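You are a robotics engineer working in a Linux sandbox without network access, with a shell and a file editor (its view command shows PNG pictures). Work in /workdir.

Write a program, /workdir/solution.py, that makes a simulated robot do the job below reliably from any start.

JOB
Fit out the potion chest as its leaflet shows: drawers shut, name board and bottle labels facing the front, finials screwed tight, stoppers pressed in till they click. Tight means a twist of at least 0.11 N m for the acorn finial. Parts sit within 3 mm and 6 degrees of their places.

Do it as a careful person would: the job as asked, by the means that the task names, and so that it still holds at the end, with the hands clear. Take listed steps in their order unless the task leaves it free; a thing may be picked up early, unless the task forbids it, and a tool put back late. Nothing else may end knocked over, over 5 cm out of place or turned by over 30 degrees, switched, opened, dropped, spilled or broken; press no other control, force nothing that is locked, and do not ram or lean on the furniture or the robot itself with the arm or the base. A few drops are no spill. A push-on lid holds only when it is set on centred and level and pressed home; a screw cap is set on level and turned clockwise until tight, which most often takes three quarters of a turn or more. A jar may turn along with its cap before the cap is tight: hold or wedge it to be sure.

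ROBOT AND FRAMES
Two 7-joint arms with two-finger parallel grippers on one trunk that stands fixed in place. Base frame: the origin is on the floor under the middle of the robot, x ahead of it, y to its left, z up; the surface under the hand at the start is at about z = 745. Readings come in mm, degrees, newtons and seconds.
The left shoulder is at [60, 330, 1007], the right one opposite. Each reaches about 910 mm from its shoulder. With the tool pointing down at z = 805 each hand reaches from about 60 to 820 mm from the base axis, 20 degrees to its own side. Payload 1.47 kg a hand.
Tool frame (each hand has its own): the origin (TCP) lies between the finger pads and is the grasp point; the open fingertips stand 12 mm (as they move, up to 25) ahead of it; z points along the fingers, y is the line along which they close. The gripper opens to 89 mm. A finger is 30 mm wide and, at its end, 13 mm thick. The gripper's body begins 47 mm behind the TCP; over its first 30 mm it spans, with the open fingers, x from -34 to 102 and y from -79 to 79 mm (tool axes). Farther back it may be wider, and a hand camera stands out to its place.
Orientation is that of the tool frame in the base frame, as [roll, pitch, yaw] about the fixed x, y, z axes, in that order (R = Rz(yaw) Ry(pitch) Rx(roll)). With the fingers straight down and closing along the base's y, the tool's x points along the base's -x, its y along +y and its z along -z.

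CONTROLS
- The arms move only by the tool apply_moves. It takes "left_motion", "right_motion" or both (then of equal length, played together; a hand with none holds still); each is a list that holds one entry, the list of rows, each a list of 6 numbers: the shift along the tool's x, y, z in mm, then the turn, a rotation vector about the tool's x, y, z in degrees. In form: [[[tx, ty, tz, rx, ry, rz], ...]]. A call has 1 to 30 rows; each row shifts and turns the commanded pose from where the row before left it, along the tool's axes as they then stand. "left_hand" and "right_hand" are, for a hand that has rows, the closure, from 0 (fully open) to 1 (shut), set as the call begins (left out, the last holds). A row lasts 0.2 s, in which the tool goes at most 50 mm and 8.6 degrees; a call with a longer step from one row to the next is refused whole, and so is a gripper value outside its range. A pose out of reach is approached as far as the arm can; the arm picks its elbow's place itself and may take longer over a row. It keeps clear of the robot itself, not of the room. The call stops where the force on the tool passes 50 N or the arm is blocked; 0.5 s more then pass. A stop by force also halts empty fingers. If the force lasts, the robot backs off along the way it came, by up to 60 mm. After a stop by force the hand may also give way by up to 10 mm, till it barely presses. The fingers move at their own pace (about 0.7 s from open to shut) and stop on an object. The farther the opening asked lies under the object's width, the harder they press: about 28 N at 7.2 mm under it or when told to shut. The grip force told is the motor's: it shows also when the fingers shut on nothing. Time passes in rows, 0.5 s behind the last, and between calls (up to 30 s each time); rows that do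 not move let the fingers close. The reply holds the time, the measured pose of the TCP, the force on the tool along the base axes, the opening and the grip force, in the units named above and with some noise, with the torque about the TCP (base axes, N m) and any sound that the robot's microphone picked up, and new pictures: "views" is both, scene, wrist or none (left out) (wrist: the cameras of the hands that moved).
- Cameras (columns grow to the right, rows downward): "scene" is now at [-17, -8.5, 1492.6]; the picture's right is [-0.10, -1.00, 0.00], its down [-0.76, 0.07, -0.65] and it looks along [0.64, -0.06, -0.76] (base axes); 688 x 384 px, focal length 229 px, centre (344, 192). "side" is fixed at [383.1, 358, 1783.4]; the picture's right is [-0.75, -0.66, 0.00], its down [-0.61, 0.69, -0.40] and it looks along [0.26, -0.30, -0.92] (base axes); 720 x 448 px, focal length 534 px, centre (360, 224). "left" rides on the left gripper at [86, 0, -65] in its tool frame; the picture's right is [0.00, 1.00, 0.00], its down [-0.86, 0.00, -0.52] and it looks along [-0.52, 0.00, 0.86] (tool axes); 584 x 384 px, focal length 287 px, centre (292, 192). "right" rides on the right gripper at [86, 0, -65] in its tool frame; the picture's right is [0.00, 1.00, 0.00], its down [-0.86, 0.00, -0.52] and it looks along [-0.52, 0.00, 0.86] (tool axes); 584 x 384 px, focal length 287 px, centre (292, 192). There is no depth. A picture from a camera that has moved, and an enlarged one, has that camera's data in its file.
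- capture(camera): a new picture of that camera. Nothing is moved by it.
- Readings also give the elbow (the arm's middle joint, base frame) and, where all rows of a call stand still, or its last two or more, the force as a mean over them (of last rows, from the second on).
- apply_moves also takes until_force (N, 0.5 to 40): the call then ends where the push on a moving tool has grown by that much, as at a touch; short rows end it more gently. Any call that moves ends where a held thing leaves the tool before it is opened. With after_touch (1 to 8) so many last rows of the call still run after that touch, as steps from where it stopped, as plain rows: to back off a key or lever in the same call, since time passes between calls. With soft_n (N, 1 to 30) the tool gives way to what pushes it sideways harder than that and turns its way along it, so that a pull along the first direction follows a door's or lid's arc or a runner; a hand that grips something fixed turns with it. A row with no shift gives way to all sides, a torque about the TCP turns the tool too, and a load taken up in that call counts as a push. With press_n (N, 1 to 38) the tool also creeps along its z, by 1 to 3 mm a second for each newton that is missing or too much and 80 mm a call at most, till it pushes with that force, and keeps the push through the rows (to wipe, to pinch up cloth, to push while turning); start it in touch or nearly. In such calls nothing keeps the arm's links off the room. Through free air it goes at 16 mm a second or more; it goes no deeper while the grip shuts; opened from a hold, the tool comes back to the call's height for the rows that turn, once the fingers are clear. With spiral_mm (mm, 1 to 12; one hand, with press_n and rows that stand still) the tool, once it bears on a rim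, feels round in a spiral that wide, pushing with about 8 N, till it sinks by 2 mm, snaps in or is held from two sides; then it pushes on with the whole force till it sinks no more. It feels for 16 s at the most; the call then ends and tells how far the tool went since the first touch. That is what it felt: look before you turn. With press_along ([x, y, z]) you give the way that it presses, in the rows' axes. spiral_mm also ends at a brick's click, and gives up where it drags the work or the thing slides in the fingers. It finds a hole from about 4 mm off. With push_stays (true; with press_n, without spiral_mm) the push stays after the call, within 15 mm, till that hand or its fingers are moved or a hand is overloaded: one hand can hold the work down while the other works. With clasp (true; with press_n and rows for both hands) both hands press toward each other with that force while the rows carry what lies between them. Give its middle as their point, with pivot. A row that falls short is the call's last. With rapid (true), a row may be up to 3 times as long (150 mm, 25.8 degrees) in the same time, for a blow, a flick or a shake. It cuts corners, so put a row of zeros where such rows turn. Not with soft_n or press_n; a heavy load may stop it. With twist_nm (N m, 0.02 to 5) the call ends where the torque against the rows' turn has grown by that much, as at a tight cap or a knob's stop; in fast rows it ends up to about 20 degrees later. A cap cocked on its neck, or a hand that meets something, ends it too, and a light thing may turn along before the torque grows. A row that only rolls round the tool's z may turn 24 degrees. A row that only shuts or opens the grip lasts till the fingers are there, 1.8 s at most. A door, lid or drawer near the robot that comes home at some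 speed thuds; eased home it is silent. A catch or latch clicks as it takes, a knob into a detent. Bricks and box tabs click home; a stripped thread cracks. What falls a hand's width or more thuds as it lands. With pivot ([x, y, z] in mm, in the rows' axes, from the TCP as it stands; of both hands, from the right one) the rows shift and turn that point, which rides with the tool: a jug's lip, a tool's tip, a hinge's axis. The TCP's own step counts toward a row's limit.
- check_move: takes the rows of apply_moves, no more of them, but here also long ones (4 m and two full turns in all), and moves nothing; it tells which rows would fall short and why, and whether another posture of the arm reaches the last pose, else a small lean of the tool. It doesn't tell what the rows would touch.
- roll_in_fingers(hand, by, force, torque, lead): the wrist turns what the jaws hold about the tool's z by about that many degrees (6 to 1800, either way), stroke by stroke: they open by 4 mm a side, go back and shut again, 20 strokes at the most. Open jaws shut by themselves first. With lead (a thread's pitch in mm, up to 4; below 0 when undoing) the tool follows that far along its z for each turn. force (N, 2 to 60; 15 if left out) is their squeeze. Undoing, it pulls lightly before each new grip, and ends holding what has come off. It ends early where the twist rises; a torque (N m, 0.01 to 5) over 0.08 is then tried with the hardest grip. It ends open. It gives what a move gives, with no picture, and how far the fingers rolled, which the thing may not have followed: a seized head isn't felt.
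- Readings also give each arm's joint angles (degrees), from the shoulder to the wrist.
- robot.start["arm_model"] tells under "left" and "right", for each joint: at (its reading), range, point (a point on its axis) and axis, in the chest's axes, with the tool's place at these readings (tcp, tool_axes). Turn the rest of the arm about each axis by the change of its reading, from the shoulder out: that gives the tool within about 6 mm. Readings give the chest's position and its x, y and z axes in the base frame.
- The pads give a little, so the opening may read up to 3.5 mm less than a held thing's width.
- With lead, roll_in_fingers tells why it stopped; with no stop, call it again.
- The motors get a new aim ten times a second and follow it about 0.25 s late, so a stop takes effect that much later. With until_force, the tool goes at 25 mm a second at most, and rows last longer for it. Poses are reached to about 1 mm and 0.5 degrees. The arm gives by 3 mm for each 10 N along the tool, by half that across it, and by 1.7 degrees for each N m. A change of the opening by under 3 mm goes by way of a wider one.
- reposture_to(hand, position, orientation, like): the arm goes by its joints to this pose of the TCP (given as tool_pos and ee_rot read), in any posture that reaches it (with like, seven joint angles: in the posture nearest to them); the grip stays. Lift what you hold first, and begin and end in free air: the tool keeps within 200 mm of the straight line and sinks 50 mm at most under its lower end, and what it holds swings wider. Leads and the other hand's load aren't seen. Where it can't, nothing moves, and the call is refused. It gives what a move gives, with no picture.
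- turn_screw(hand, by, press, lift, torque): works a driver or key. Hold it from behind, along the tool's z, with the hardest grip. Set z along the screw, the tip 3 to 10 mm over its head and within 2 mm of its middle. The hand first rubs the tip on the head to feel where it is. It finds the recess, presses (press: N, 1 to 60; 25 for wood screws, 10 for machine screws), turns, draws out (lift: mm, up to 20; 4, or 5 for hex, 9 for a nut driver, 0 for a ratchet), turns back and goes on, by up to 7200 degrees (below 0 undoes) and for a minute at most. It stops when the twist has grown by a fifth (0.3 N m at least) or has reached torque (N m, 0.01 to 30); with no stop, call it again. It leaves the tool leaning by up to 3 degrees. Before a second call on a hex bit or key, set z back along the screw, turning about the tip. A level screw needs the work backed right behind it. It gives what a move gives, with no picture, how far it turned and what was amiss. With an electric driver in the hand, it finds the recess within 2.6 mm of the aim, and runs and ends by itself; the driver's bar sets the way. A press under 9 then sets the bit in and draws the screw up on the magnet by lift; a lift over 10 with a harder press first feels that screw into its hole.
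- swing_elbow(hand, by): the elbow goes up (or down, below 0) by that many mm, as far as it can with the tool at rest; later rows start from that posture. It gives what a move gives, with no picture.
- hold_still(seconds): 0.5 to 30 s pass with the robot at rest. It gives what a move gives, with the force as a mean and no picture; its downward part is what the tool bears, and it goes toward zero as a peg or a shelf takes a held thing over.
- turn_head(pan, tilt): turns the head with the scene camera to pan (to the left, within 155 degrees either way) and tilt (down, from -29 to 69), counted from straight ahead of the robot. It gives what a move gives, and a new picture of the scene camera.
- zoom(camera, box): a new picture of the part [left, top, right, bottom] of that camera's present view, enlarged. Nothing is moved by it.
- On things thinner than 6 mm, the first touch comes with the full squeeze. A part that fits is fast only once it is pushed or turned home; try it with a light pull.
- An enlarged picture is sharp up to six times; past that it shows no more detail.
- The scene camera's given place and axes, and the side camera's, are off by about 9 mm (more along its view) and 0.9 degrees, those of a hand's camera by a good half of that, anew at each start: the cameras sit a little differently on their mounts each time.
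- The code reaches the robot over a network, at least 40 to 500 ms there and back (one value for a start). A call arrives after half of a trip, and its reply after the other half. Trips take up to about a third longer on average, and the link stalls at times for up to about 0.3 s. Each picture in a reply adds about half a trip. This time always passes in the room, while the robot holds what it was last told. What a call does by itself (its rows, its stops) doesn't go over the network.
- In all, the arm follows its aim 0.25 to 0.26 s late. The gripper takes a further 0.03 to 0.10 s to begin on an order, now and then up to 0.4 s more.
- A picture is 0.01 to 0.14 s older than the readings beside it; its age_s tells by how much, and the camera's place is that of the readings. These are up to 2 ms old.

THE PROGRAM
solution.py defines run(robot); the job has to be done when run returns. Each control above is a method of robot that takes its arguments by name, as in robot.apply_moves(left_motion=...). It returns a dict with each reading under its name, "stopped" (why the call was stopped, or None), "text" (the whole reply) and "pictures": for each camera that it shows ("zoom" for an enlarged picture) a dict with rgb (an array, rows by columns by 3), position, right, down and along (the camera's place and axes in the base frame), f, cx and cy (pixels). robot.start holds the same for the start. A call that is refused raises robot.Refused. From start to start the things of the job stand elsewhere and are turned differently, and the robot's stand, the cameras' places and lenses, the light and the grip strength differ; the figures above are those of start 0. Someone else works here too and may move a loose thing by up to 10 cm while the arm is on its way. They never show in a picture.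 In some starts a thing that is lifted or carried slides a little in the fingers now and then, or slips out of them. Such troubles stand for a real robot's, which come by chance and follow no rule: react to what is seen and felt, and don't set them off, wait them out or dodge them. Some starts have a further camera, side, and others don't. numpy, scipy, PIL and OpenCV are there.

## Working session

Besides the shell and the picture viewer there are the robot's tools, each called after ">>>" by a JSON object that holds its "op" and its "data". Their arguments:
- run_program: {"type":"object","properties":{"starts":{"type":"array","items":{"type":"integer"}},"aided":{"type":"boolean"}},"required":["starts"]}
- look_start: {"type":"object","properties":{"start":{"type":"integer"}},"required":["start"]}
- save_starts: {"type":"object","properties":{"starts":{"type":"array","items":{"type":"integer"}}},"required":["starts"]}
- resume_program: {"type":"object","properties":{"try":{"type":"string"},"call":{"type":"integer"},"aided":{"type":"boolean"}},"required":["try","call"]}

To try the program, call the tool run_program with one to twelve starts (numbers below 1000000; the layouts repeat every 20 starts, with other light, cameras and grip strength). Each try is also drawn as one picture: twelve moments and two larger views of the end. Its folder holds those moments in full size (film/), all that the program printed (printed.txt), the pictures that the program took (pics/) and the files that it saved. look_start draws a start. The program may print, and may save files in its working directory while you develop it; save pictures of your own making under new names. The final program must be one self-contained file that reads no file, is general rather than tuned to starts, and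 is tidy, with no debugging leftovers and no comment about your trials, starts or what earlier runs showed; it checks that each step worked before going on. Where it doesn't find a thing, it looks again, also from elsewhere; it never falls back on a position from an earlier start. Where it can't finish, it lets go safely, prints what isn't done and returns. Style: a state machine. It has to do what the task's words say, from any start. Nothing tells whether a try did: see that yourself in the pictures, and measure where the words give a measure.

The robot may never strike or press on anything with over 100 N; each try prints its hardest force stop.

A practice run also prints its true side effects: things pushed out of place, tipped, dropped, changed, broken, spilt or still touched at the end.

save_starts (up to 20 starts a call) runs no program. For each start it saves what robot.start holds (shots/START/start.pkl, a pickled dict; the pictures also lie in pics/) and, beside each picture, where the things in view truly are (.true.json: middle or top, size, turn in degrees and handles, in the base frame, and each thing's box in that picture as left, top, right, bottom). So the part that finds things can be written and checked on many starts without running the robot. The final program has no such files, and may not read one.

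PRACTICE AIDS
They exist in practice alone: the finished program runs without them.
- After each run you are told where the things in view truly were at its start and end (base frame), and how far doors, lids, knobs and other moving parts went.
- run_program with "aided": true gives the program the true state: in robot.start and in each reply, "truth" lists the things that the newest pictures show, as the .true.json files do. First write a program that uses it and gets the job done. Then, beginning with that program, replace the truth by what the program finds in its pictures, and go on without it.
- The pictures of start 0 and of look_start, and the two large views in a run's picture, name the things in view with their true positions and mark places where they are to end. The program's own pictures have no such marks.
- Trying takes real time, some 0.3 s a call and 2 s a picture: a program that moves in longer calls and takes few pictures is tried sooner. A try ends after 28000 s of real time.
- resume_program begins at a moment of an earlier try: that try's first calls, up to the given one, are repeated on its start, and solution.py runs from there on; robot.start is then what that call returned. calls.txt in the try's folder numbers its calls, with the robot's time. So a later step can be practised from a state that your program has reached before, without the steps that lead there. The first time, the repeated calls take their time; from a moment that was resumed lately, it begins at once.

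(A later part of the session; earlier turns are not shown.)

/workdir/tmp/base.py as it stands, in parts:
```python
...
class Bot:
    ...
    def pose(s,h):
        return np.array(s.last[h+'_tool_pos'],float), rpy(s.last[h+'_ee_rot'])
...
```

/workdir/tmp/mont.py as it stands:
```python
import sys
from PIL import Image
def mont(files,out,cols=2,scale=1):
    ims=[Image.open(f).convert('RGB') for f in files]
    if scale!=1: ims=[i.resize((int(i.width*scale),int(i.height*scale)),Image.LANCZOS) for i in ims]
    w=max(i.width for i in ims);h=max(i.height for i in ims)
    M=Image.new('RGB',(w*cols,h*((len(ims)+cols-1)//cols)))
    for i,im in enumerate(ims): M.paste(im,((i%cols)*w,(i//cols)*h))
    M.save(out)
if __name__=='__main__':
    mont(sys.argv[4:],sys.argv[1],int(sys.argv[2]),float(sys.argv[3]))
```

>>> {"op": "run_program", "data": {"starts": [3], "aided": true}}

```text
start 3: the program ran to its end; ended at 108 s after 178 calls; force stops 0; side effects: none; picture: runs/006_start3/film.png
truly, at the start (base frame, mm): potion chest middle [574.0, -281.0, 854.0], turned -88.0 degrees; pink chest drawer middle [366.0, 8.0, 773.0], turned -88.0 degrees; cream chest drawer middle [368.0, -87.0, 773.0], turned -88.0 degrees; blue chest drawer middle [363.0, 103.0, 773.0], turned -88.0 degrees; potions name board middle [598.0, 10.0, 783.0], turned -88.0 degrees; purple potion bottle middle [495.0, 24.0, 789.0], turned 154.0 degrees; teal potion bottle middle [524.0, -32.0, 789.0], turned -118.0 degrees; orange potion bottle middle [520.0, 108.0, 789.0], turned -103.0 degrees; red potion bottle middle [460.0, -44.0, 789.0], turned -68.0 degrees; acorn finial middle [509.0, -125.0, 770.0], turned -73.0 degrees; acorn finial middle [572.0, -111.0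, 770.0], turned 92.0 degrees; cork stopper middle [334.0, -198.0, 770.0], turned 92.0 degrees; cork stopper middle [336.0, -258.0, 770.0], turned 92.0 degrees; cork stopper middle [337.0, -318.0, 770.0], turned 92.0 degrees; cork stopper middle [339.0, -378.0, 770.0], turned 92.0 degrees; chest project board middle [467.0, -144.0, 755.0], turned -88.0 degrees
truly, at the end (base frame, mm): potion chest middle [574.0, -281.0, 854.0], turned -88.0 degrees; pink chest drawer middle [366.0, 8.0, 773.0], turned -88.0 degrees; cream chest drawer middle [368.0, -87.0, 773.0], turned -88.0 degrees; blue chest drawer middle [363.0, 103.0, 773.0], turned -88.0 degrees; potions name board middle [598.0, 10.0, 783.0], turned -88.0 degrees; purple potion bottle middle [495.0, 24.0, 789.0], turned 154.0 degrees; teal potion bottle middle [524.0, -32.0, 789.0], turned -118.0 degrees; orange potion bottle middle [520.0, 108.0, 789.0], turned -103.0 degrees; red potion bottle middle [460.0, -44.0, 789.0], turned -68.0 degrees; acorn finial middle [509.0, -125.0, 770.0], turned -73.0 degrees; acorn finial middle [572.0, -111.0, 770.0], turned 92.0 degrees; cork stopper middle [334.0, -198.0, 770.0], turned 92.0 degrees; cork stopper middle [336.0, -258.0, 770.0], turned 92.0 degrees; cork stopper middle [337.0, -318.0, 770.0], turned 92.0 degrees; cork stopper middle [339.0, -378.0, 770.0], turned 92.0 degrees; chest project board middle [467.0, -144.0, 755.0], turned -88.0 degrees
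.9, 0.2] w 89.0 J [79.6, -1.4, -55.1, 109.6, -15.6, 70.9, -90.5] t 32.0
right at [ 574.  -212.9 1045.9] err [ 0.  -1.2  0.2] [-0.  -0.3 -0.3] F [0.7, 0.1, 0.7] w 89.0 J [65.3, 16.8, -61.3, 92.5, 14.9, 79.3, -87.3] t 36.1
right at [ 608.2 -245.9 1051.9] err [-0.4  0.5  0.1] [-0.   0.1  0. ] F [0.1, -0.1, 0.5] w 89.0 J [61.4, 22.6, -67.1, 89.5, 25.8, 78.4, -52.9] t 40.4
right at [ 605.8 -280.6 1055.7] err [0.3 0.4 0.3] [ 0.1 -0.2  0. ] F [0.6, -0.2, -0.1] w 89.0 J [77.9, 23.2, -85.5, 99.2, 26.1, 68.8, -12.4] t 44.5
right at [ 596.2 -302.7 1054.5] err [-0.1  0.6 -0.9] [ 0.  -0.  -0.3] F [0.1, 0.8, -0.3] w 89.0 J [76.8, 36.4, -92.8, 96.7, 31.5, 76.3, 26.7] t 48.7
right at [ 574.1 -331.4 1052.8] err [ 0.1 -1.5  1. ] [ 0.1 -0.1  0.2] F [-1.3, 0.8, 0.2] w 89.0 J [69.1, 43.0, -95.8, 92.4, 37.5, 89.4, 63.0] t 52.7
right at [ 574.  -287.8 1037.6] err [ 0.   0.7 -0.5] [-0.2  0.2 -0.1] F [-0.4, 0.0, 0.0] w 89.0 J [110.6, -22.0, -103.3, 99.0, -0.7, 73.6, -83.7] t 60.1
right at [ 580.3 -284.5 1038.5] err [-0.2  0.3  0.4] [ 0.1 -0.  -0.1] F [0.3, -0.7, -0.1] w 89.0 J [139.1, -43.6, -109.1, 68.4, -23.9, 106.1, -126.4] t 64.5
right at [ 399.4  -51.4 1051.2] err [-0.6 -1.4  1.2] [-0.   0.1  0.1] F [-0.3, -1.1, -0.8] w 89.0 J [117.1, -23.6, -65.3, 110.7, -21.6, 80.4, -122.6] t 68.8
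right at [3.725e+02 6.000e-01 9.145e+02] err [0.9 0.6 0.4] [ 0.1 -0.  -0.1] F [-0.8, -0.4, 0.6] w 89.0 J [110.1, -12.0, -55.8, 137.6, -44.9, 43.3, -94.3] t 70.1
right at [446.8  19.1 930. ] err [-0.1 -0.  -0.3] [-0.4 -0.1  0.2] F [-0.3, -0.7, 0.1] w 89.0 J [95.3, 21.1, -59.5, 108.0, 20.0, 62.6, -122.3] t 74.7
right at [473.3  37.6 930.6] err [-0.1 -0.1  0.3] [ 0.2  0.  -0. ] F [-0.9, 0.4, -0.7] w 89.0 J [94.0, 33.3, -65.0, 99.1, 32.4, 68.8, -79.7] t 79.5
right at [505.   29.  930.2] err [ 0.4 -0.3 -0.1] [ 0.  -0.1 -0.4] F [-0.6, 0.1, 0.3] w 89.0 J [91.0, 42.6, -70.8, 93.1, 41.5, 74.7, -36.3] t 84.4
right at [ 5.183e+02 -5.000e-01  9.297e+02] err [ 0.1 -0.5 -0.6] [ 0.1 -0.1 -0.1] F [-0.3, -0.1, 0.1] w 89.0 J [91.8, 48.6, -78.9, 94.5, 48.7, 78.6, 6.0] t 89.3
right at [503.8 -29.4 931.5] err [-0.8 -0.1  1.2] [-0.4 -0.  -0.2] F [-0.2, -0.6, 0.1] w 89.0 J [97.3, 53.0, -87.8, 100.8, 53.4, 81.7, 50.2] t 94.2
right at [473.4 -37.9 930.1] err [ 0.  -0.2 -0.2] [-0.   0.4 -0.2] F [0.3, -0.1, 0.0] w 89.0 J [103.8, 59.8, -96.1, 107.3, 59.4, 86.8, 96.1] t 99.1
right at [476.4 -31.6 931.3] err [-3.6 -4.5 -1.6] [ -1.6 -18.1  77.8] F [0.2, 0.4, 0.2] w 89.0 J [87.5, 79.7, -108.3, 101.9, 86.9, 120.6, 175.4] t 105.1
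```

```bash
cd /workdir; cat > tmp/sfm.py <<'E'
import pickle,glob,numpy as np,cv2,sys
from scipy.spatial.transform import Rotation as Rot
from scipy.optimize import least_squares
D='/workdir/runs/006_start3/'
names=[f'ch{i}' for i in range(11)]+[f'pt{i}' for i in range(8)]
V=[pickle.load(open(D+n+'.pkl','rb')) for n in names]
sift=cv2.SIFT_create(contrastThreshold=0.02)
K=[]
for v in V:
    g=cv2.cvtColor(v['rgb'],cv2.COLOR_RGB2GRAY)
    g=cv2.resize(g,None,fx=2,fy=2,interpolation=cv2.INTER_CUBIC)
    k,d=sift.detectAndCompute(g,None)
    K.append((np.array([p.pt for p in k])/2+0.125,d))   # continuous coords, pixel centre at +0.5
def cam(v,x):
    R=np.array([v['right'],v['down'],v['along']]).T
    return v['position']+R@x[:3], R@Rot.from_rotvec(x[3:6],degrees=True).as_matrix()
def rays(v,uv,x):
    c,R=cam(v,x)
    n=(uv-[v['cx']+x[8],v['cy']+x[9]])/(v['f']*(1+x[6]/100))
    n=n*(1+x[7]/100*(n**2).sum(1,keepdims=True))
    d=np.c_[n,np.ones(len(n))]@R.T
    return c,d/np.linalg.norm(d,axis=1,keepdims=True)
def res(i,j,a,b,x):
    c1,d1=rays(V[i],a,x);c2,d2=rays(V[j],b,x)
    t=c2-c1;t/=np.linalg.norm(t)
    n1=np.cross(t,d1);n2=np.cross(t,d2)
    return 287*(n1*d2).sum(1)/np.sqrt((n1**2).sum(1)+(n2**2).sum(1))
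M=[];bf=cv2.BFMatcher()
for i in range(len(V)):
  for j in range(i):
    if np.linalg.norm(V[i]['position']-V[j]['position'])<40: continue
    m=[p for p,q in bf.knnMatch(K[i][1],K[j][1],k=2) if p.distance<0.7*q.distance]
    a=K[i][0][[p.queryIdx for p in m]];b=K[j][0][[p.trainIdx for p in m]]
    if len(m)<5: continue
    ok=(np.abs(res(i,j,a,b,np.zeros(10)))<10)&(np.linalg.norm(a-b,axis=1)>3)
    if ok.sum()>4: M.append((i,j,a[ok],b[ok]))
print(sum(len(m[2]) for m in M))
for free in [range(6),range(7),range(8),range(10)]:
    free=list(free)
    def f(y):
        x=np.zeros(10);x[free]=y
        return np.concatenate([res(*m,x) for m in M])
    y=np.zeros(len(free))
    for sc in [2,0.7,0.3]:
        r=least_squares(f,y,loss='cauchy',f_scale=sc);y=r.x
    print(np.round(y,3),'med',np.median(np.abs(r.fun)),r.cost,'sd',np.round(0.3*np.sqrt(np.diag(np.linalg.inv(r.jac.T@r.jac))),3))
E
python3 tmp/sfm.py; cd runs/006_start3; python3 ../../tmp/mont.py ../../tmp/m.png 3 1 fing0.png fing2.png fing4.png ch1.png ch4.png ch6.png
```

```text
2566
[ 0.528  1.272  0.45  -0.615  0.64  -0.255] med 0.2869768259480513 219.39844923047892 sd [0.057 0.126 0.117 0.016 0.01  0.011]
[ 0.522  1.209 -0.142 -0.638  0.64  -0.255  0.185] med 0.2905413374982408 219.28619112041386 sd [0.053 0.132 0.37  0.021 0.009 0.011 0.11 ]
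[ 0.526  1.236 -0.406 -0.629  0.638 -0.25   0.207 -0.112] med 0.2924030441123545 219.1994990842286 sd [0.053 0.134 0.418 0.022 0.009 0.012 0.112 0.077]
[ 0.519  1.273 -0.473 -0.641  0.622 -0.245  0.224 -0.102 -0.114  0.101] med 0.29304085078711795 219.1560150789897 sd [0.049 0.156 0.433 0.039 0.018 0.013 0.119 0.078 0.112 0.252]
```

View /workdir/tmp/m.png

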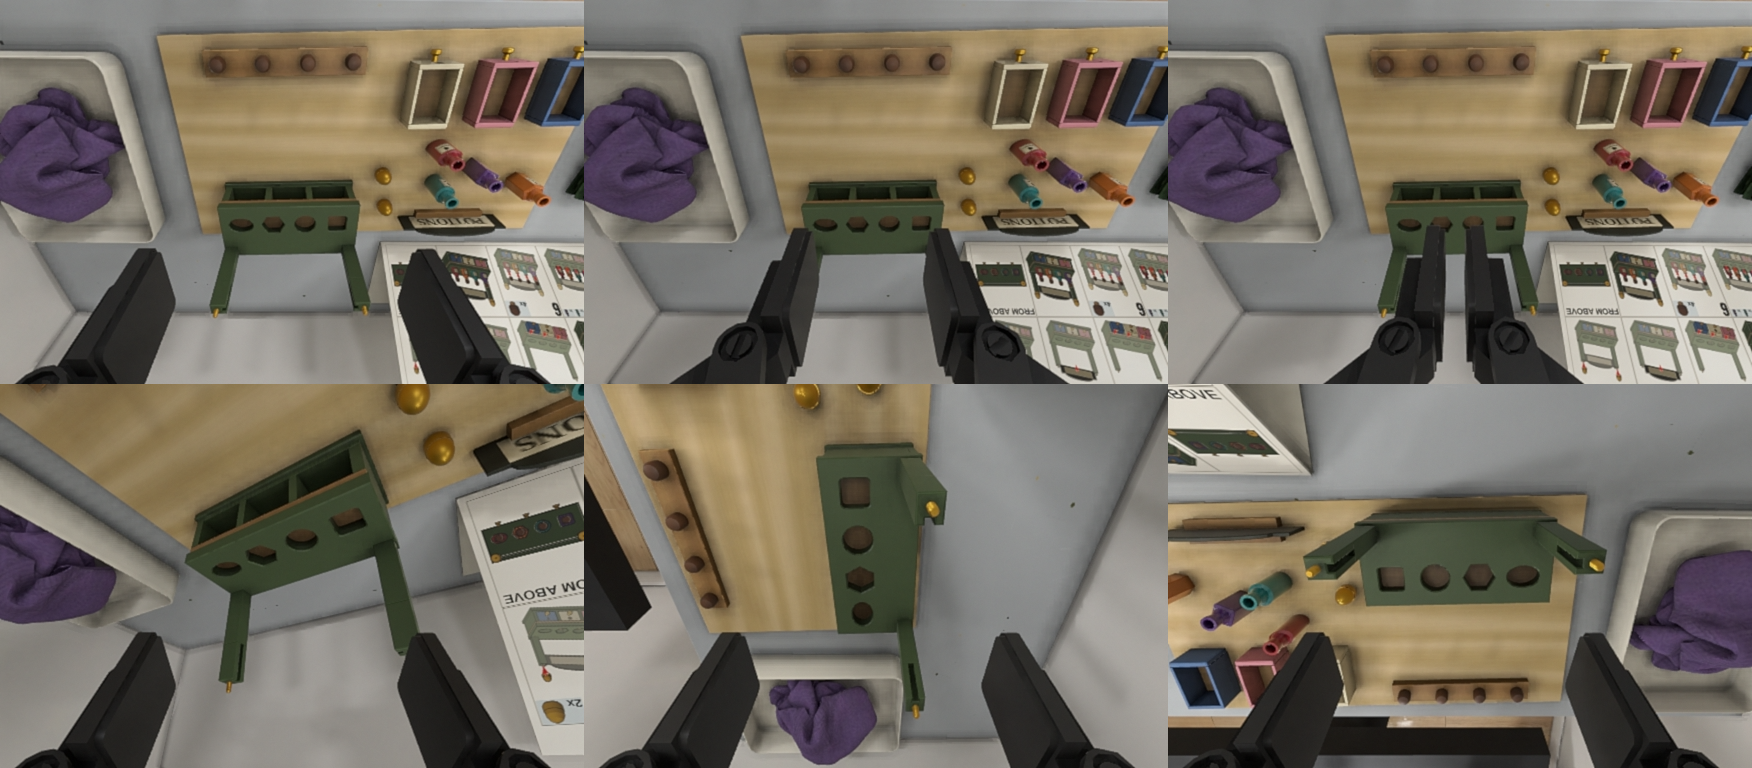

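```bash
cd /workdir; cat > tmp/rect.py <<'E'
import pickle,numpy as np,cv2,sys
from scipy.spatial.transform import Rotation as Rot
D='/workdir/runs/006_start3/'
X0=np.array([0.528,1.272,0.45,-0.615,0.64,-0.255])
def load(n): return pickle.load(open(D+n+'.pkl','rb'))
def proj(v,P,x=X0):
    R=np.array([v['right'],v['down'],v['along']]).T
    c=v['position']+R@x[:3]; R=R@Rot.from_rotvec(x[3:6],degrees=True).as_matrix()
    q=(P-c)@R
    return q[...,:2]/q[...,2:]*v['f']+[v['cx'],v['cy']]
def rect(v,o,a,b,ra,rb,s=4,grid=10,gain=1):
    A,B=np.meshgrid(np.arange(ra[0],ra[1],1/s)+.5/s,np.arange(rb[1],rb[0],-1/s)-.5/s)
    uv=proj(v,o+A[...,None]*a+B[...,None]*b).astype(np.float32)-.5
    im=cv2.remap(v['rgb'],uv[...,0],uv[...,1],cv2.INTER_CUBIC)
    im=np.clip(im*float(gain),0,255).astype(np.uint8)
    ov=im.copy()
    for g in range(int(np.ceil(ra[0]/grid))*grid,int(ra[1]),grid):
        x=int((g-ra[0])*s); cv2.line(ov,(x,0),(x,9999),(255,255,255),1); cv2.putText(im,str(g),(x+1,10),0,.33,(0,0,255),1)
    for g in range(int(np.ceil(rb[0]/grid))*grid,int(rb[1]),grid):
        y=int((rb[1]-g)*s); cv2.line(ov,(0,y),(9999,y),(255,255,255),1); cv2.putText(im,str(g),(1,y-1),0,.33,(0,0,255),1)
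    return cv2.addWeighted(im,.75,ov,.25,0)
def save(n,im): cv2.imwrite('/workdir/tmp/'+n,im[...,::-1])
if __name__=='__main__':
    a=np.radians(-88); ex=np.array([np.cos(a),np.sin(a),0]);ey=np.array([-np.sin(a),np.cos(a),0]);ez=np.array([0,0,1.])
    o=np.array([574,-281,754.])
    r1=rect(load('ch0a'),o-48*ey,ex,ez,(-120,10),(-8,85),5,gain=1.8)
    r2=rect(load('ch9a'),o+73*ez,ex,ey,(-120,10),(-55,55),5,gain=1.5)
    r3=rect(load('ch9b'),o+73*ez,ex,ey,(-10,120),(-55,55),5,gain=1.5)
    r4=rect(load('ch0c'),o+30*ey,ex,ez,(-165,-35),(117,210),5,gain=1.5)
    save('m.png',np.vstack([np.hstack([r1,r4]),np.hstack([r2,r3])]))
E
python3 tmp/rect.py
```

```text
(no output)
```

View /workdir/tmp/m.png

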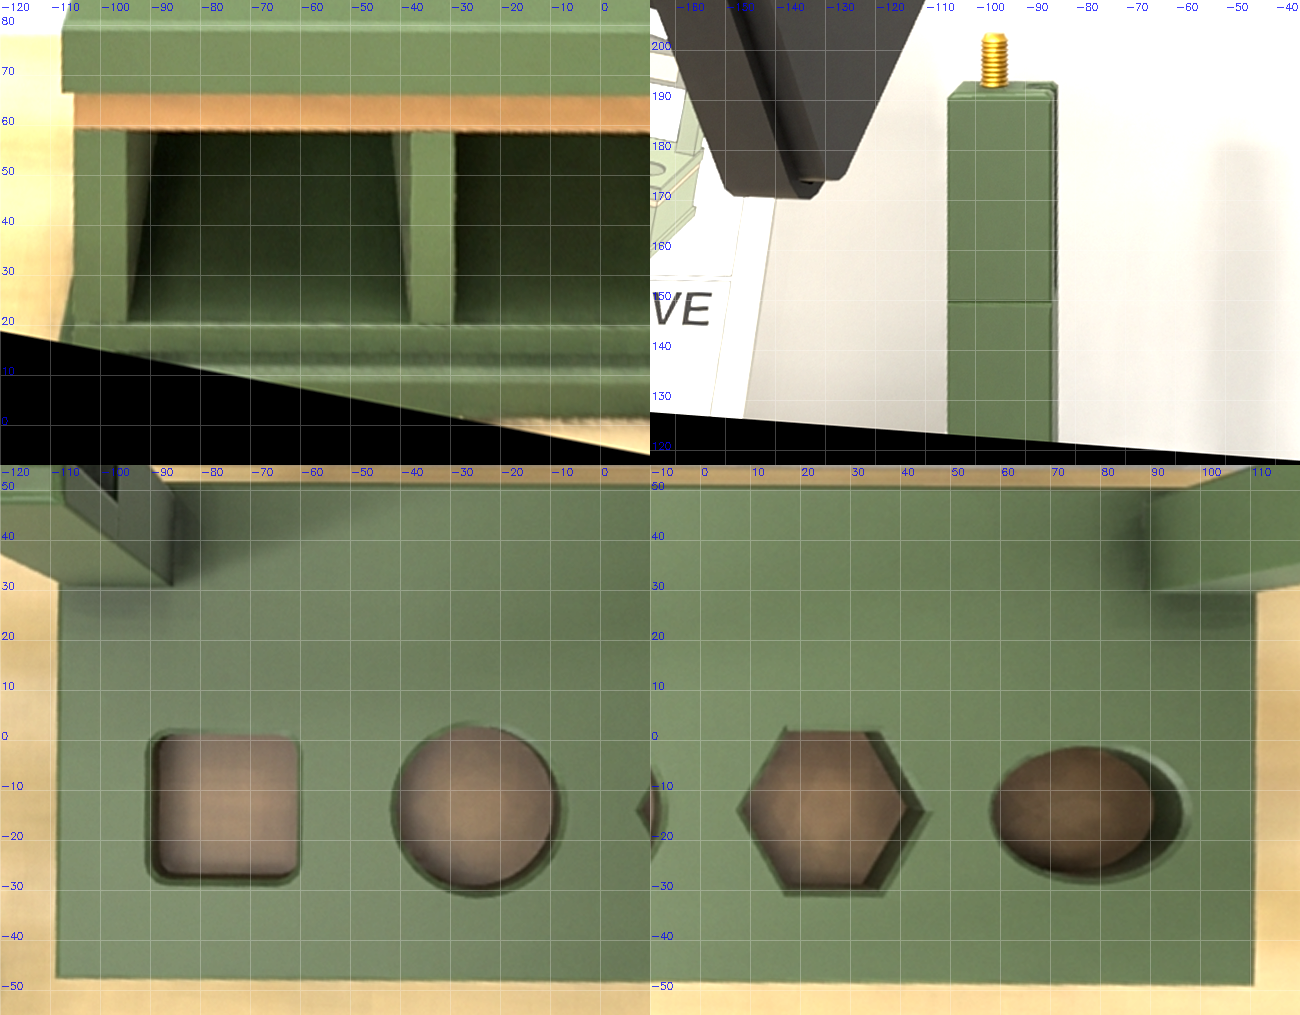

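```bash
cd /workdir; cat > tmp/pfit.py <<'E'
# offline parametric edge fit
import pickle,numpy as np,cv2,sys
from scipy.spatial import ConvexHull
from scipy.spatial.transform import Rotation as Rot
from scipy.ndimage import map_coordinates
def box(x0,x1,y0,y1,z0,z1): return np.array([[x,y,z] for x in(x0,x1) for y in(y0,y1) for z in (z0,z1)],float)
def ring(rx,ry,z,n=32,cx=0,cy=0,ph=0):
    a=np.arange(n)*2*np.pi/n+ph
    return np.c_[cx+rx*np.cos(a),cy+ry*np.sin(a),np.full(n,z)]
def rsq(h,r,z,cx=0,cy=0,k=4):
    out=[]
    for q,(sx,sy) in enumerate([(1,1),(-1,1),(-1,-1),(1,-1)]):
        for a in np.linspace(0,np.pi/2,k)+q*np.pi/2: out.append([cx+sx*(h-r)+r*np.cos(a),cy+sy*(h-r)+r*np.sin(a),z])
    return np.array(out)
def topo(model,spacing):
    """model: list of (kind, pts, material/normal)"""
    S=[];planes=[];off=0;mats=[]
    for kind,P,m in model:
        if kind=='solid':
            H=ConvexHull(P);planes.append(np.unique(np.round(H.equations,5),axis=0));mats.append(m)
            for f,nb in enumerate(H.neighbors):
                for k,g in enumerate(nb):
                    if g<f: continue
                    n1,n2=H.equations[f,:3],H.equations[g,:3]
                    if n1@n2>0.99999: continue
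                    a,b=[v for i,v in enumerate(H.simplices[f]) if i!=k]
                    n=max(1,int(np.linalg.norm(P[a]-P[b])/spacing))
                    for t in (np.arange(n)+.5)/n: S.append((a+off,b+off,t,*n1,*n2,n1@n2<np.cos(np.radians(22)),m))
        else:
            for a in range(len(P) if kind=='loop' else len(P)-1):
                b=(a+1)%len(P);n=max(1,int(np.linalg.norm(P[a]-P[b])/spacing))
                for t in (np.arange(n)+.5)/n: S.append((a+off,b+off,t,*m,*m,1,-1))
        off+=len(P)
    S=np.array(S,float);V=np.vstack([m[1] for m in model])
    a,b=S[:,0].astype(int),S[:,1].astype(int);X=V[a]+S[:,2:3]*(V[b]-V[a]);T=V[b]-V[a];T/=np.linalg.norm(T,axis=1,keepdims=True)
    n1=S[:,3:6];u=np.cross(T,n1);ang=(np.arange(16)+.5)*np.pi/8
    C=X[:,None]+0.2*(np.cos(ang)[None,:,None]*n1[:,None]+np.sin(ang)[None,:,None]*u[:,None])
    mat=np.full(C.shape[:2],-1)
    for pl,m in zip(planes,mats): mat[((C@pl[:,:3].T+pl[:,3])<0).all(-1)]=m
    cnt=(mat>=0).sum(1);multi=np.array([len(set(r[r>=0]))>1 for r in mat])
    keep=(S[:,10]<0)|(S[:,9]==0)&(cnt<12)|(cnt<16)&((cnt!=8)|multi)
    return S[keep],planes
def blocked(X,c,planes,eps=0.6):
    d=c-X;L=np.linalg.norm(d,axis=1);d=d/L[:,None];out=np.zeros(len(X),bool)
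    for pl in planes:
        num=-(X@pl[:,:3].T+pl[:,3]+0.05);den=d@pl[:,:3].T
        with np.errstate(divide='ignore',invalid='ignore'): t=num/den
        lo=np.maximum(np.where(den<0,t,-1e9).max(1),eps);hi=np.minimum(np.where(den>0,t,1e9).min(1),L)
        out|=hi>lo
    return out
def camera(v,x):
    R=np.array([v['right'],v['down'],v['along']]).T
    return v['position']+R@x[:3],R@Rot.from_rotvec(x[3:6],degrees=True).as_matrix(),v['f']*(1+x[6]/100)
def proj(v,P,x):
    c,R,f=camera(v,x);q=(P-c)@R
    return q[...,:2]/q[...,2:]*f+[v['cx'],v['cy']]
def fingerplanes(v,w=89):
    R=np.array([v['right'],v['down'],v['along']]).T@np.array([[0,1,0],[-.8555,0,-.5177],[-.5177,0,.8555]]);p=v['position']-R@[86,0,-65]
    tip=12+np.sqrt(55**2-(w/2-9)**2)-42.04
    return [box(-18,18,s*(w/2-2),s*(w/2+20),-60,tip+3)@R.T+p for s in(1,-1)]
def fit(fn,par,free,views,pose,x0,fitcam=False,spacing=3,Ls=(14,8,5,3,3,2.5,2.5),freepose=(0,1,2,3),show=None):
    par=dict(par);pose=np.array(pose,float);x=np.array(x0,float);free=list(free);freepose=list(freepose)
    for v in views:
        if 'F' not in v: v['F']=cv2.GaussianBlur(v['rgb'].astype(np.float32),(0,0),0.7)
    def unpack(y):
        p=dict(par);p.update(zip(free,y));q=pose.copy();q[freepose]=y[len(free):len(free)+len(freepose)]
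        return p,q,(y[-7:] if fitcam else x)
    y=np.r_[[par[k] for k in free],pose[freepose],x if fitcam else []];y0=y.copy()
    prior=np.r_[[1/3]*len(free),[1/10]*len(freepose),[1/3,1/3,1/3,1,1,1,1] if fitcam else []]
    def world(p,q):
        R=Rot.from_euler('z',q[3],degrees=True).as_matrix()
        return np.vstack([m[1] for m in fn(p)])@R.T+q[:3],R
    for it,L in enumerate(Ls):
        p,q,xx=unpack(y);S,planes=topo(fn(p),spacing);W,R=world(p,q)
        a,b,t=S[:,0].astype(int),S[:,1].astype(int),S[:,2:3];X=W[a]+t*(W[b]-W[a]);obs=[]
        for v in views:
            c=camera(v,xx)[0];d=c-X;d/=np.linalg.norm(d,axis=1,keepdims=True);f1=((S[:,3:6]@R.T)*d).sum(1);f2=((S[:,6:9]@R.T)*d).sum(1)
            ok=np.where(S[:,9]>0,np.maximum(f1,f2)>0.1,f1*f2<0);uv=proj(v,X,xx);h,w=v['F'].shape[:2]
            ok&=(uv[:,0]>5)&(uv[:,0]<w-5)&(uv[:,1]>5)&(uv[:,1]<h-5);i=np.nonzero(ok)[0]
            i=i[~blocked((X[i]-q[:3])@R,(c-q[:3])@R,planes)]
            i=i[~blocked(X[i],c,[ConvexHull(B).equations for B in fingerplanes(v)])]
            if not len(i): continue
            tt=proj(v,X[i]+0.01*(W[b]-W[a])[i],xx)-uv[i];tt/=np.linalg.norm(tt,axis=1,keepdims=True);n=np.c_[-tt[:,1],tt[:,0]]
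            s=np.arange(-L-1,L+1.01,.5);prof=0
            for k in(-1.5,0,1.5):
                g=(uv[i][:,None]+s[None,:,None]*n[:,None]+k*tt[:,None]-.5).astype(np.float32)
                prof=prof+cv2.remap(v['F'],g[...,0],g[...,1],cv2.INTER_LINEAR,borderMode=cv2.BORDER_REPLICATE)/3
            G=np.linalg.norm(prof[:,2:]-prof[:,:-2],axis=2);s=s[1:-1]
            pk=(G[:,1:-1]>=G[:,2:])&(G[:,1:-1]>=G[:,:-2]);sc=pk*np.sqrt(G[:,1:-1])*np.exp(-.5*(s[1:-1]/L*1.3)**2);k=sc.argmax(1)+1;r=np.arange(len(i))
            g0,g1,g2=G[r,k-1],G[r,k],G[r,k+1];off=s[k]+.25*(g0-g2)/np.minimum(g0-2*g1+g2,-1e-6);good=(g1>3)&(sc.max(1)>0)
            obs.append((v,i[good],n[good],(uv[i]+off[:,None]*n)[good],np.minimum(g1[good]/15,1)))
        def res(y):
            p,q,xx=unpack(y);W,R=world(p,q);X=W[a]+t*(W[b]-W[a])
            return np.concatenate([((proj(v,X[i],xx)-m)*n).sum(1) for v,i,n,m,w in obs])
        r0=res(y);J=np.array([(res(y+0.01*e)-r0)/0.01 for e in np.eye(len(y))]).T;w0=np.concatenate([o[4] for o in obs]);dy=np.zeros(len(y))
        for k in range(8):
            r=r0+J@dy;w=w0/(1+(r/(L/5))**2);A=J.T@(J*w[:,None])+np.diag(prior**2);dy=-np.linalg.solve(A,J.T@(w*r0)+prior**2*(y-y0))
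        y=y+dy
    p,q,xx=unpack(y);sd=np.sqrt(np.diag(np.linalg.inv(A)))
    print('med',np.round(np.median(np.abs(r)),2),len(r),'pose',np.round(q,2),'cam',np.round(xx,2))
    print({k:round(float(p[k]),2) for k in free},'weak:',[k for k,s in zip(free,sd) if s>.15])
    if show:
        W,R=world(p,q);X=W[a]+t*(W[b]-W[a]);ims=[]
        for k in show:
            v,i,n,m,w=obs[k];im=np.clip(v['rgb']*1.3,0,255).astype(np.uint8);U=proj(v,X[i],xx)
            for u,e in zip(U,np.abs(((U-m)*n).sum(1))): im[int(u[1])%384,int(u[0])%584]=(0,255,0) if e<.8 else (255,0,0)
            ims.append(im)
        cv2.imwrite('/workdir/tmp/m.png',np.vstack([np.hstack(ims[k:k+3]) for k in range(0,len(ims),3)])[...,::-1])
    return p,q,xx
E
cat > tmp/fitchest.py <<'E'
from pfit import *
D='/workdir/runs/006_start3/'
views=[pickle.load(open(D+f'ch{i}{s}.pkl','rb')) for i in range(11) for s in ['','a','b','c','d']]
par=dict(px=110,py=50,pz=9,bx=106,bf=46,bb=46,z1=20,z2=58.6,z3=66,z4=78,tx=109,tf=49,tb=49,w0=94.3,w1=37.3,w2=28.5,o0=87,o1=108,of=29,ob=49,oz=191,s0=149,sx=95,sf=36,sb=42.5,ux=99.5,uy=39,ur=2.7,uz=201,sy=-14.5,k0=-75,k1=-25,k2=25,k3=75,h0=15.3,h1=17.3,h2=19,h3=20,h4=14)
def chest(p):
    g=type('o',(),p);M=[]
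    def B(*a,m=0): M.append(('solid',box(*a),m))
    B(-g.px,g.px,-g.py,g.py,0,g.pz);B(-g.bx,g.bx,-g.bf,g.bb,g.pz,g.z1);B(-g.bx,g.bx,-g.bf,g.bb,g.z2,g.z3,m=1);B(-g.tx,g.tx,-g.tf,g.tb,g.z3,g.z4)
    B(-g.bx,g.bx,g.bb-6,g.bb,g.z1,g.z2)
    for s in(-1,1):
        B(s*g.w0,s*g.bx,-g.bf,g.bb-6,g.z1,g.z2);B(s*g.w2,s*g.w1,-g.bf,g.bb-6,g.z1,g.z2)
        B(s*g.o0,s*g.o1,g.of,g.ob,g.z4,g.s0);B(s*g.sx,s*g.o1,g.of,g.ob,g.s0,g.oz);B(s*g.o0,s*g.sx,g.of,g.sf,g.s0,g.oz);B(s*g.o0,s*g.sx,g.sb,g.ob,g.s0,g.oz)
        M.append(('solid',np.vstack([ring(g.ur,g.ur,z,24,s*g.ux,g.uy) for z in(g.oz,g.uz)]),2))
    up=(0,0,1)
    M+=[('loop',rsq(g.h0,4.5,g.z4,g.k0,g.sy),up),('loop',ring(g.h1,g.h1,g.z4,40,g.k1,g.sy),up),('loop',ring(g.h2,g.h2,g.z4,6,g.k2,g.sy),up),('loop',ring(g.h3,g.h4,g.z4,40,g.k3,g.sy),up)]
    return M
x0=[0.528,1.272,0.45,-0.615,0.64,-0.255,0]
p,q,x=fit(chest,par,[],views,[574,-281,754,-88],x0,Ls=(8,5,3))
p,q,x=fit(chest,par,[k for k in par if k not in('py',)],views,q,x0,fitcam=True,freepose=(0,1,3),Ls=(8,6,4,3,2.5,2.5),show=[1,6,21,33,48,49])
E
cd tmp; time python3 fitchest.py
```

```text
med 1.12 23019 pose [ 574.61 -281.29  753.83  -88.27] cam [ 0.53  1.27  0.45 -0.62  0.64 -0.26  0.  ]
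{} weak: []
med 0.31 26941 pose [ 573.87 -281.25  753.83  -88.35] cam [ 0.52  1.6  -4.68 -0.52  0.64 -0.27 -0.03]
{'px': 111.74, 'pz': 7.56, 'bx': 107.7, 'bf': 46.14, 'bb': 45.04, 'z1': 16.39, 'z2': 55.79, 'z3': 64.85, 'z4': 77.8, 'tx': 109.91, 'tf': 48.29, 'tb': 51.49, 'w0': 96.54, 'w1': 38.24, 'w2': 29.13, 'o0': 86.51, 'o1': 107.8, 'of': 30.2, 'ob': 48.36, 'oz': 192.65, 's0': 150.66, 'sx': 96.98, 'sf': 36.33, 'sb': 42.32, 'ux': 99.57, 'uy': 39.57, 'ur': 2.38, 'uz': 203.86, 'sy': -13.7, 'k0': -76.4, 'k1': -25.45, 'k2': 25.42, 'k3': 76.35, 'h0': 14.62, 'h1': 16.56, 'h2': 18.42, 'h3': 19.13, 'h4': 13.22} weak: []
real	0m10.139s
user	0m9.433s
sys	0m1.749s
```

View /workdir/tmp/m.png

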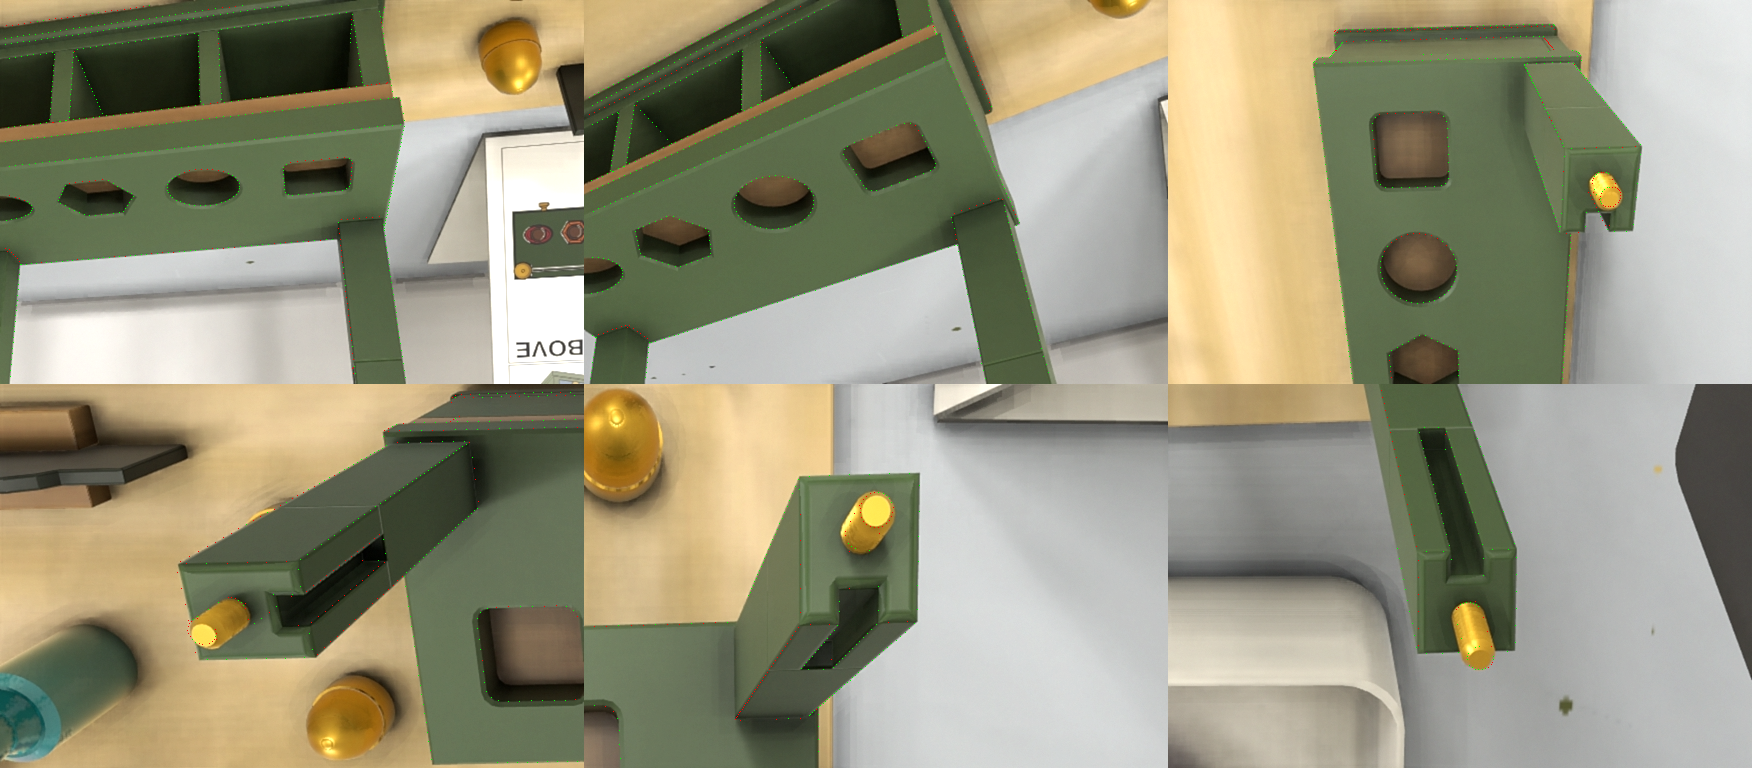

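```bash
cd /workdir/tmp; python3 - <<'E'
s=open('fitchest.py').read()
s=s[:s.index('x0=[')]+'''
views+=[pickle.load(open(D+f'pt{i}.pkl','rb')) for i in range(8)]
par.update({'px': 111.74, 'pz': 7.56, 'bx': 107.7, 'bf': 46.14, 'bb': 45.04, 'z1': 16.39, 'z2': 55.79, 'z3': 64.85, 'z4': 77.8, 'tx': 109.91, 'tf': 48.29, 'tb': 51.49, 'w0': 96.54, 'w1': 38.24, 'w2': 29.13, 'o0': 86.51, 'o1': 107.8, 'of': 30.2, 'ob': 48.36, 'oz': 192.65, 's0': 150.66, 'sx': 96.98, 'sf': 36.33, 'sb': 42.32, 'ux': 99.57, 'uy': 39.57, 'ur': 2.38, 'uz': 203.86, 'sy': -13.7, 'k0': -76.4, 'k1': -25.45, 'k2': 25.42, 'k3': 76.35, 'h0': 14.62, 'h1': 16.56, 'h2': 18.42, 'h3': 19.13, 'h4': 13.22})
par={k:v*0.9844 for k,v in par.items()}
par.update(px=110,py=50,bb=48,z1=18,tb=50)
for k in ['pz','z1','z2','z3','z4','s0','oz','uz']: par[k]+=1
x0=[0.528,1.5,0.45,-0.55,0.64,-0.255,0]
p,q,x=fit(chest,par,[k for k in par if k not in('py','px')],views,[573.9,-281.25,754,-88.35],x0,fitcam=True,freepose=(0,1,3),Ls=(8,6,4,3,2.5,2.5))
p,q,x=fit(chest,p,[k for k in par if k not in('pz',)],views,q,[0.528,1.5,0.45,-0.55,0.64,-0.255,0],freepose=(0,1,2,3),Ls=(8,6,4,3,2.5,2.5),show=[1,6,11,31,36,41])
'''
open('fitchest.py','w').write(s)
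E
python3 fitchest.py; cd ../runs/006_start3; python3 - <<'E'
import sys; sys.path.insert(0,'/workdir/tmp')
from rect import *
ims=[]
ez=np.array([0,0,1.])
for n,c in [('pur',(495,24)),('tea',(524,-32)),('ora',(520,108)),('red',(460,-44)),('aco',(509,-125))]:
    v=load('pt0_'+n);o=np.array([*c,754.]);d=o-v['position'];a=np.cross(d,ez);a/=np.linalg.norm(a)
    ims.append(rect(v,o,a,ez,(-25,25),(-12,80),6,gain=1.4))
save('m2.png',np.hstack(ims))
E
```

```text
med 0.3 28754 pose [ 574.35 -281.26  754.    -88.37] cam [ 0.6   1.66  0.59 -0.49  0.63 -0.26 -0.02]
{'pz': 2.56, 'bx': 105.96, 'bf': 45.86, 'bb': 48.71, 'z1': 17.45, 'z2': 56.32, 'z3': 65.11, 'z4': 77.86, 'tx': 108.03, 'tf': 47.92, 'tb': 50.13, 'w0': 94.95, 'w1': 37.6, 'w2': 28.65, 'o0': 85.04, 'o1': 105.97, 'of': 29.21, 'ob': 47.08, 'oz': 190.59, 's0': 149.36, 'sx': 95.96, 'sf': 35.23, 'sb': 41.11, 'ux': 97.72, 'uy': 38.26, 'ur': 2.15, 'uz': 202.04, 'sy': -13.93, 'k0': -75.1, 'k1': -25.03, 'k2': 24.97, 'k3': 75.02, 'h0': 14.36, 'h1': 16.26, 'h2': 18.09, 'h3': 18.79, 'h4': 12.98} weak: []
med 0.3 28077 pose [ 573.55 -281.29  754.34  -88.37] cam [ 0.53  1.5   0.45 -0.55  0.64 -0.26  0.  ]
{'px': 109.8, 'py': 49.0, 'bx': 105.92, 'bf': 45.0, 'bb': 49.36, 'z1': 17.29, 'z2': 56.11, 'z3': 64.99, 'z4': 77.78, 'tx': 107.99, 'tf': 47.13, 'tb': 50.89, 'w0': 94.91, 'w1': 37.59, 'w2': 28.64, 'o0': 85.02, 'o1': 105.95, 'of': 30.01, 'ob': 47.86, 'oz': 190.42, 's0': 149.29, 'sx': 96.54, 'sf': 36.02, 'sb': 41.9, 'ux': 97.45, 'uy': 39.0, 'ur': 2.0, 'uz': 202.17, 'sy': -13.15, 'k0': -75.08, 'k1': -25.03, 'k2': 24.96, 'k3': 74.99, 'h0': 14.36, 'h1': 16.28, 'h2': 18.1, 'h3': 18.78, 'h4': 12.99} weak: []
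```

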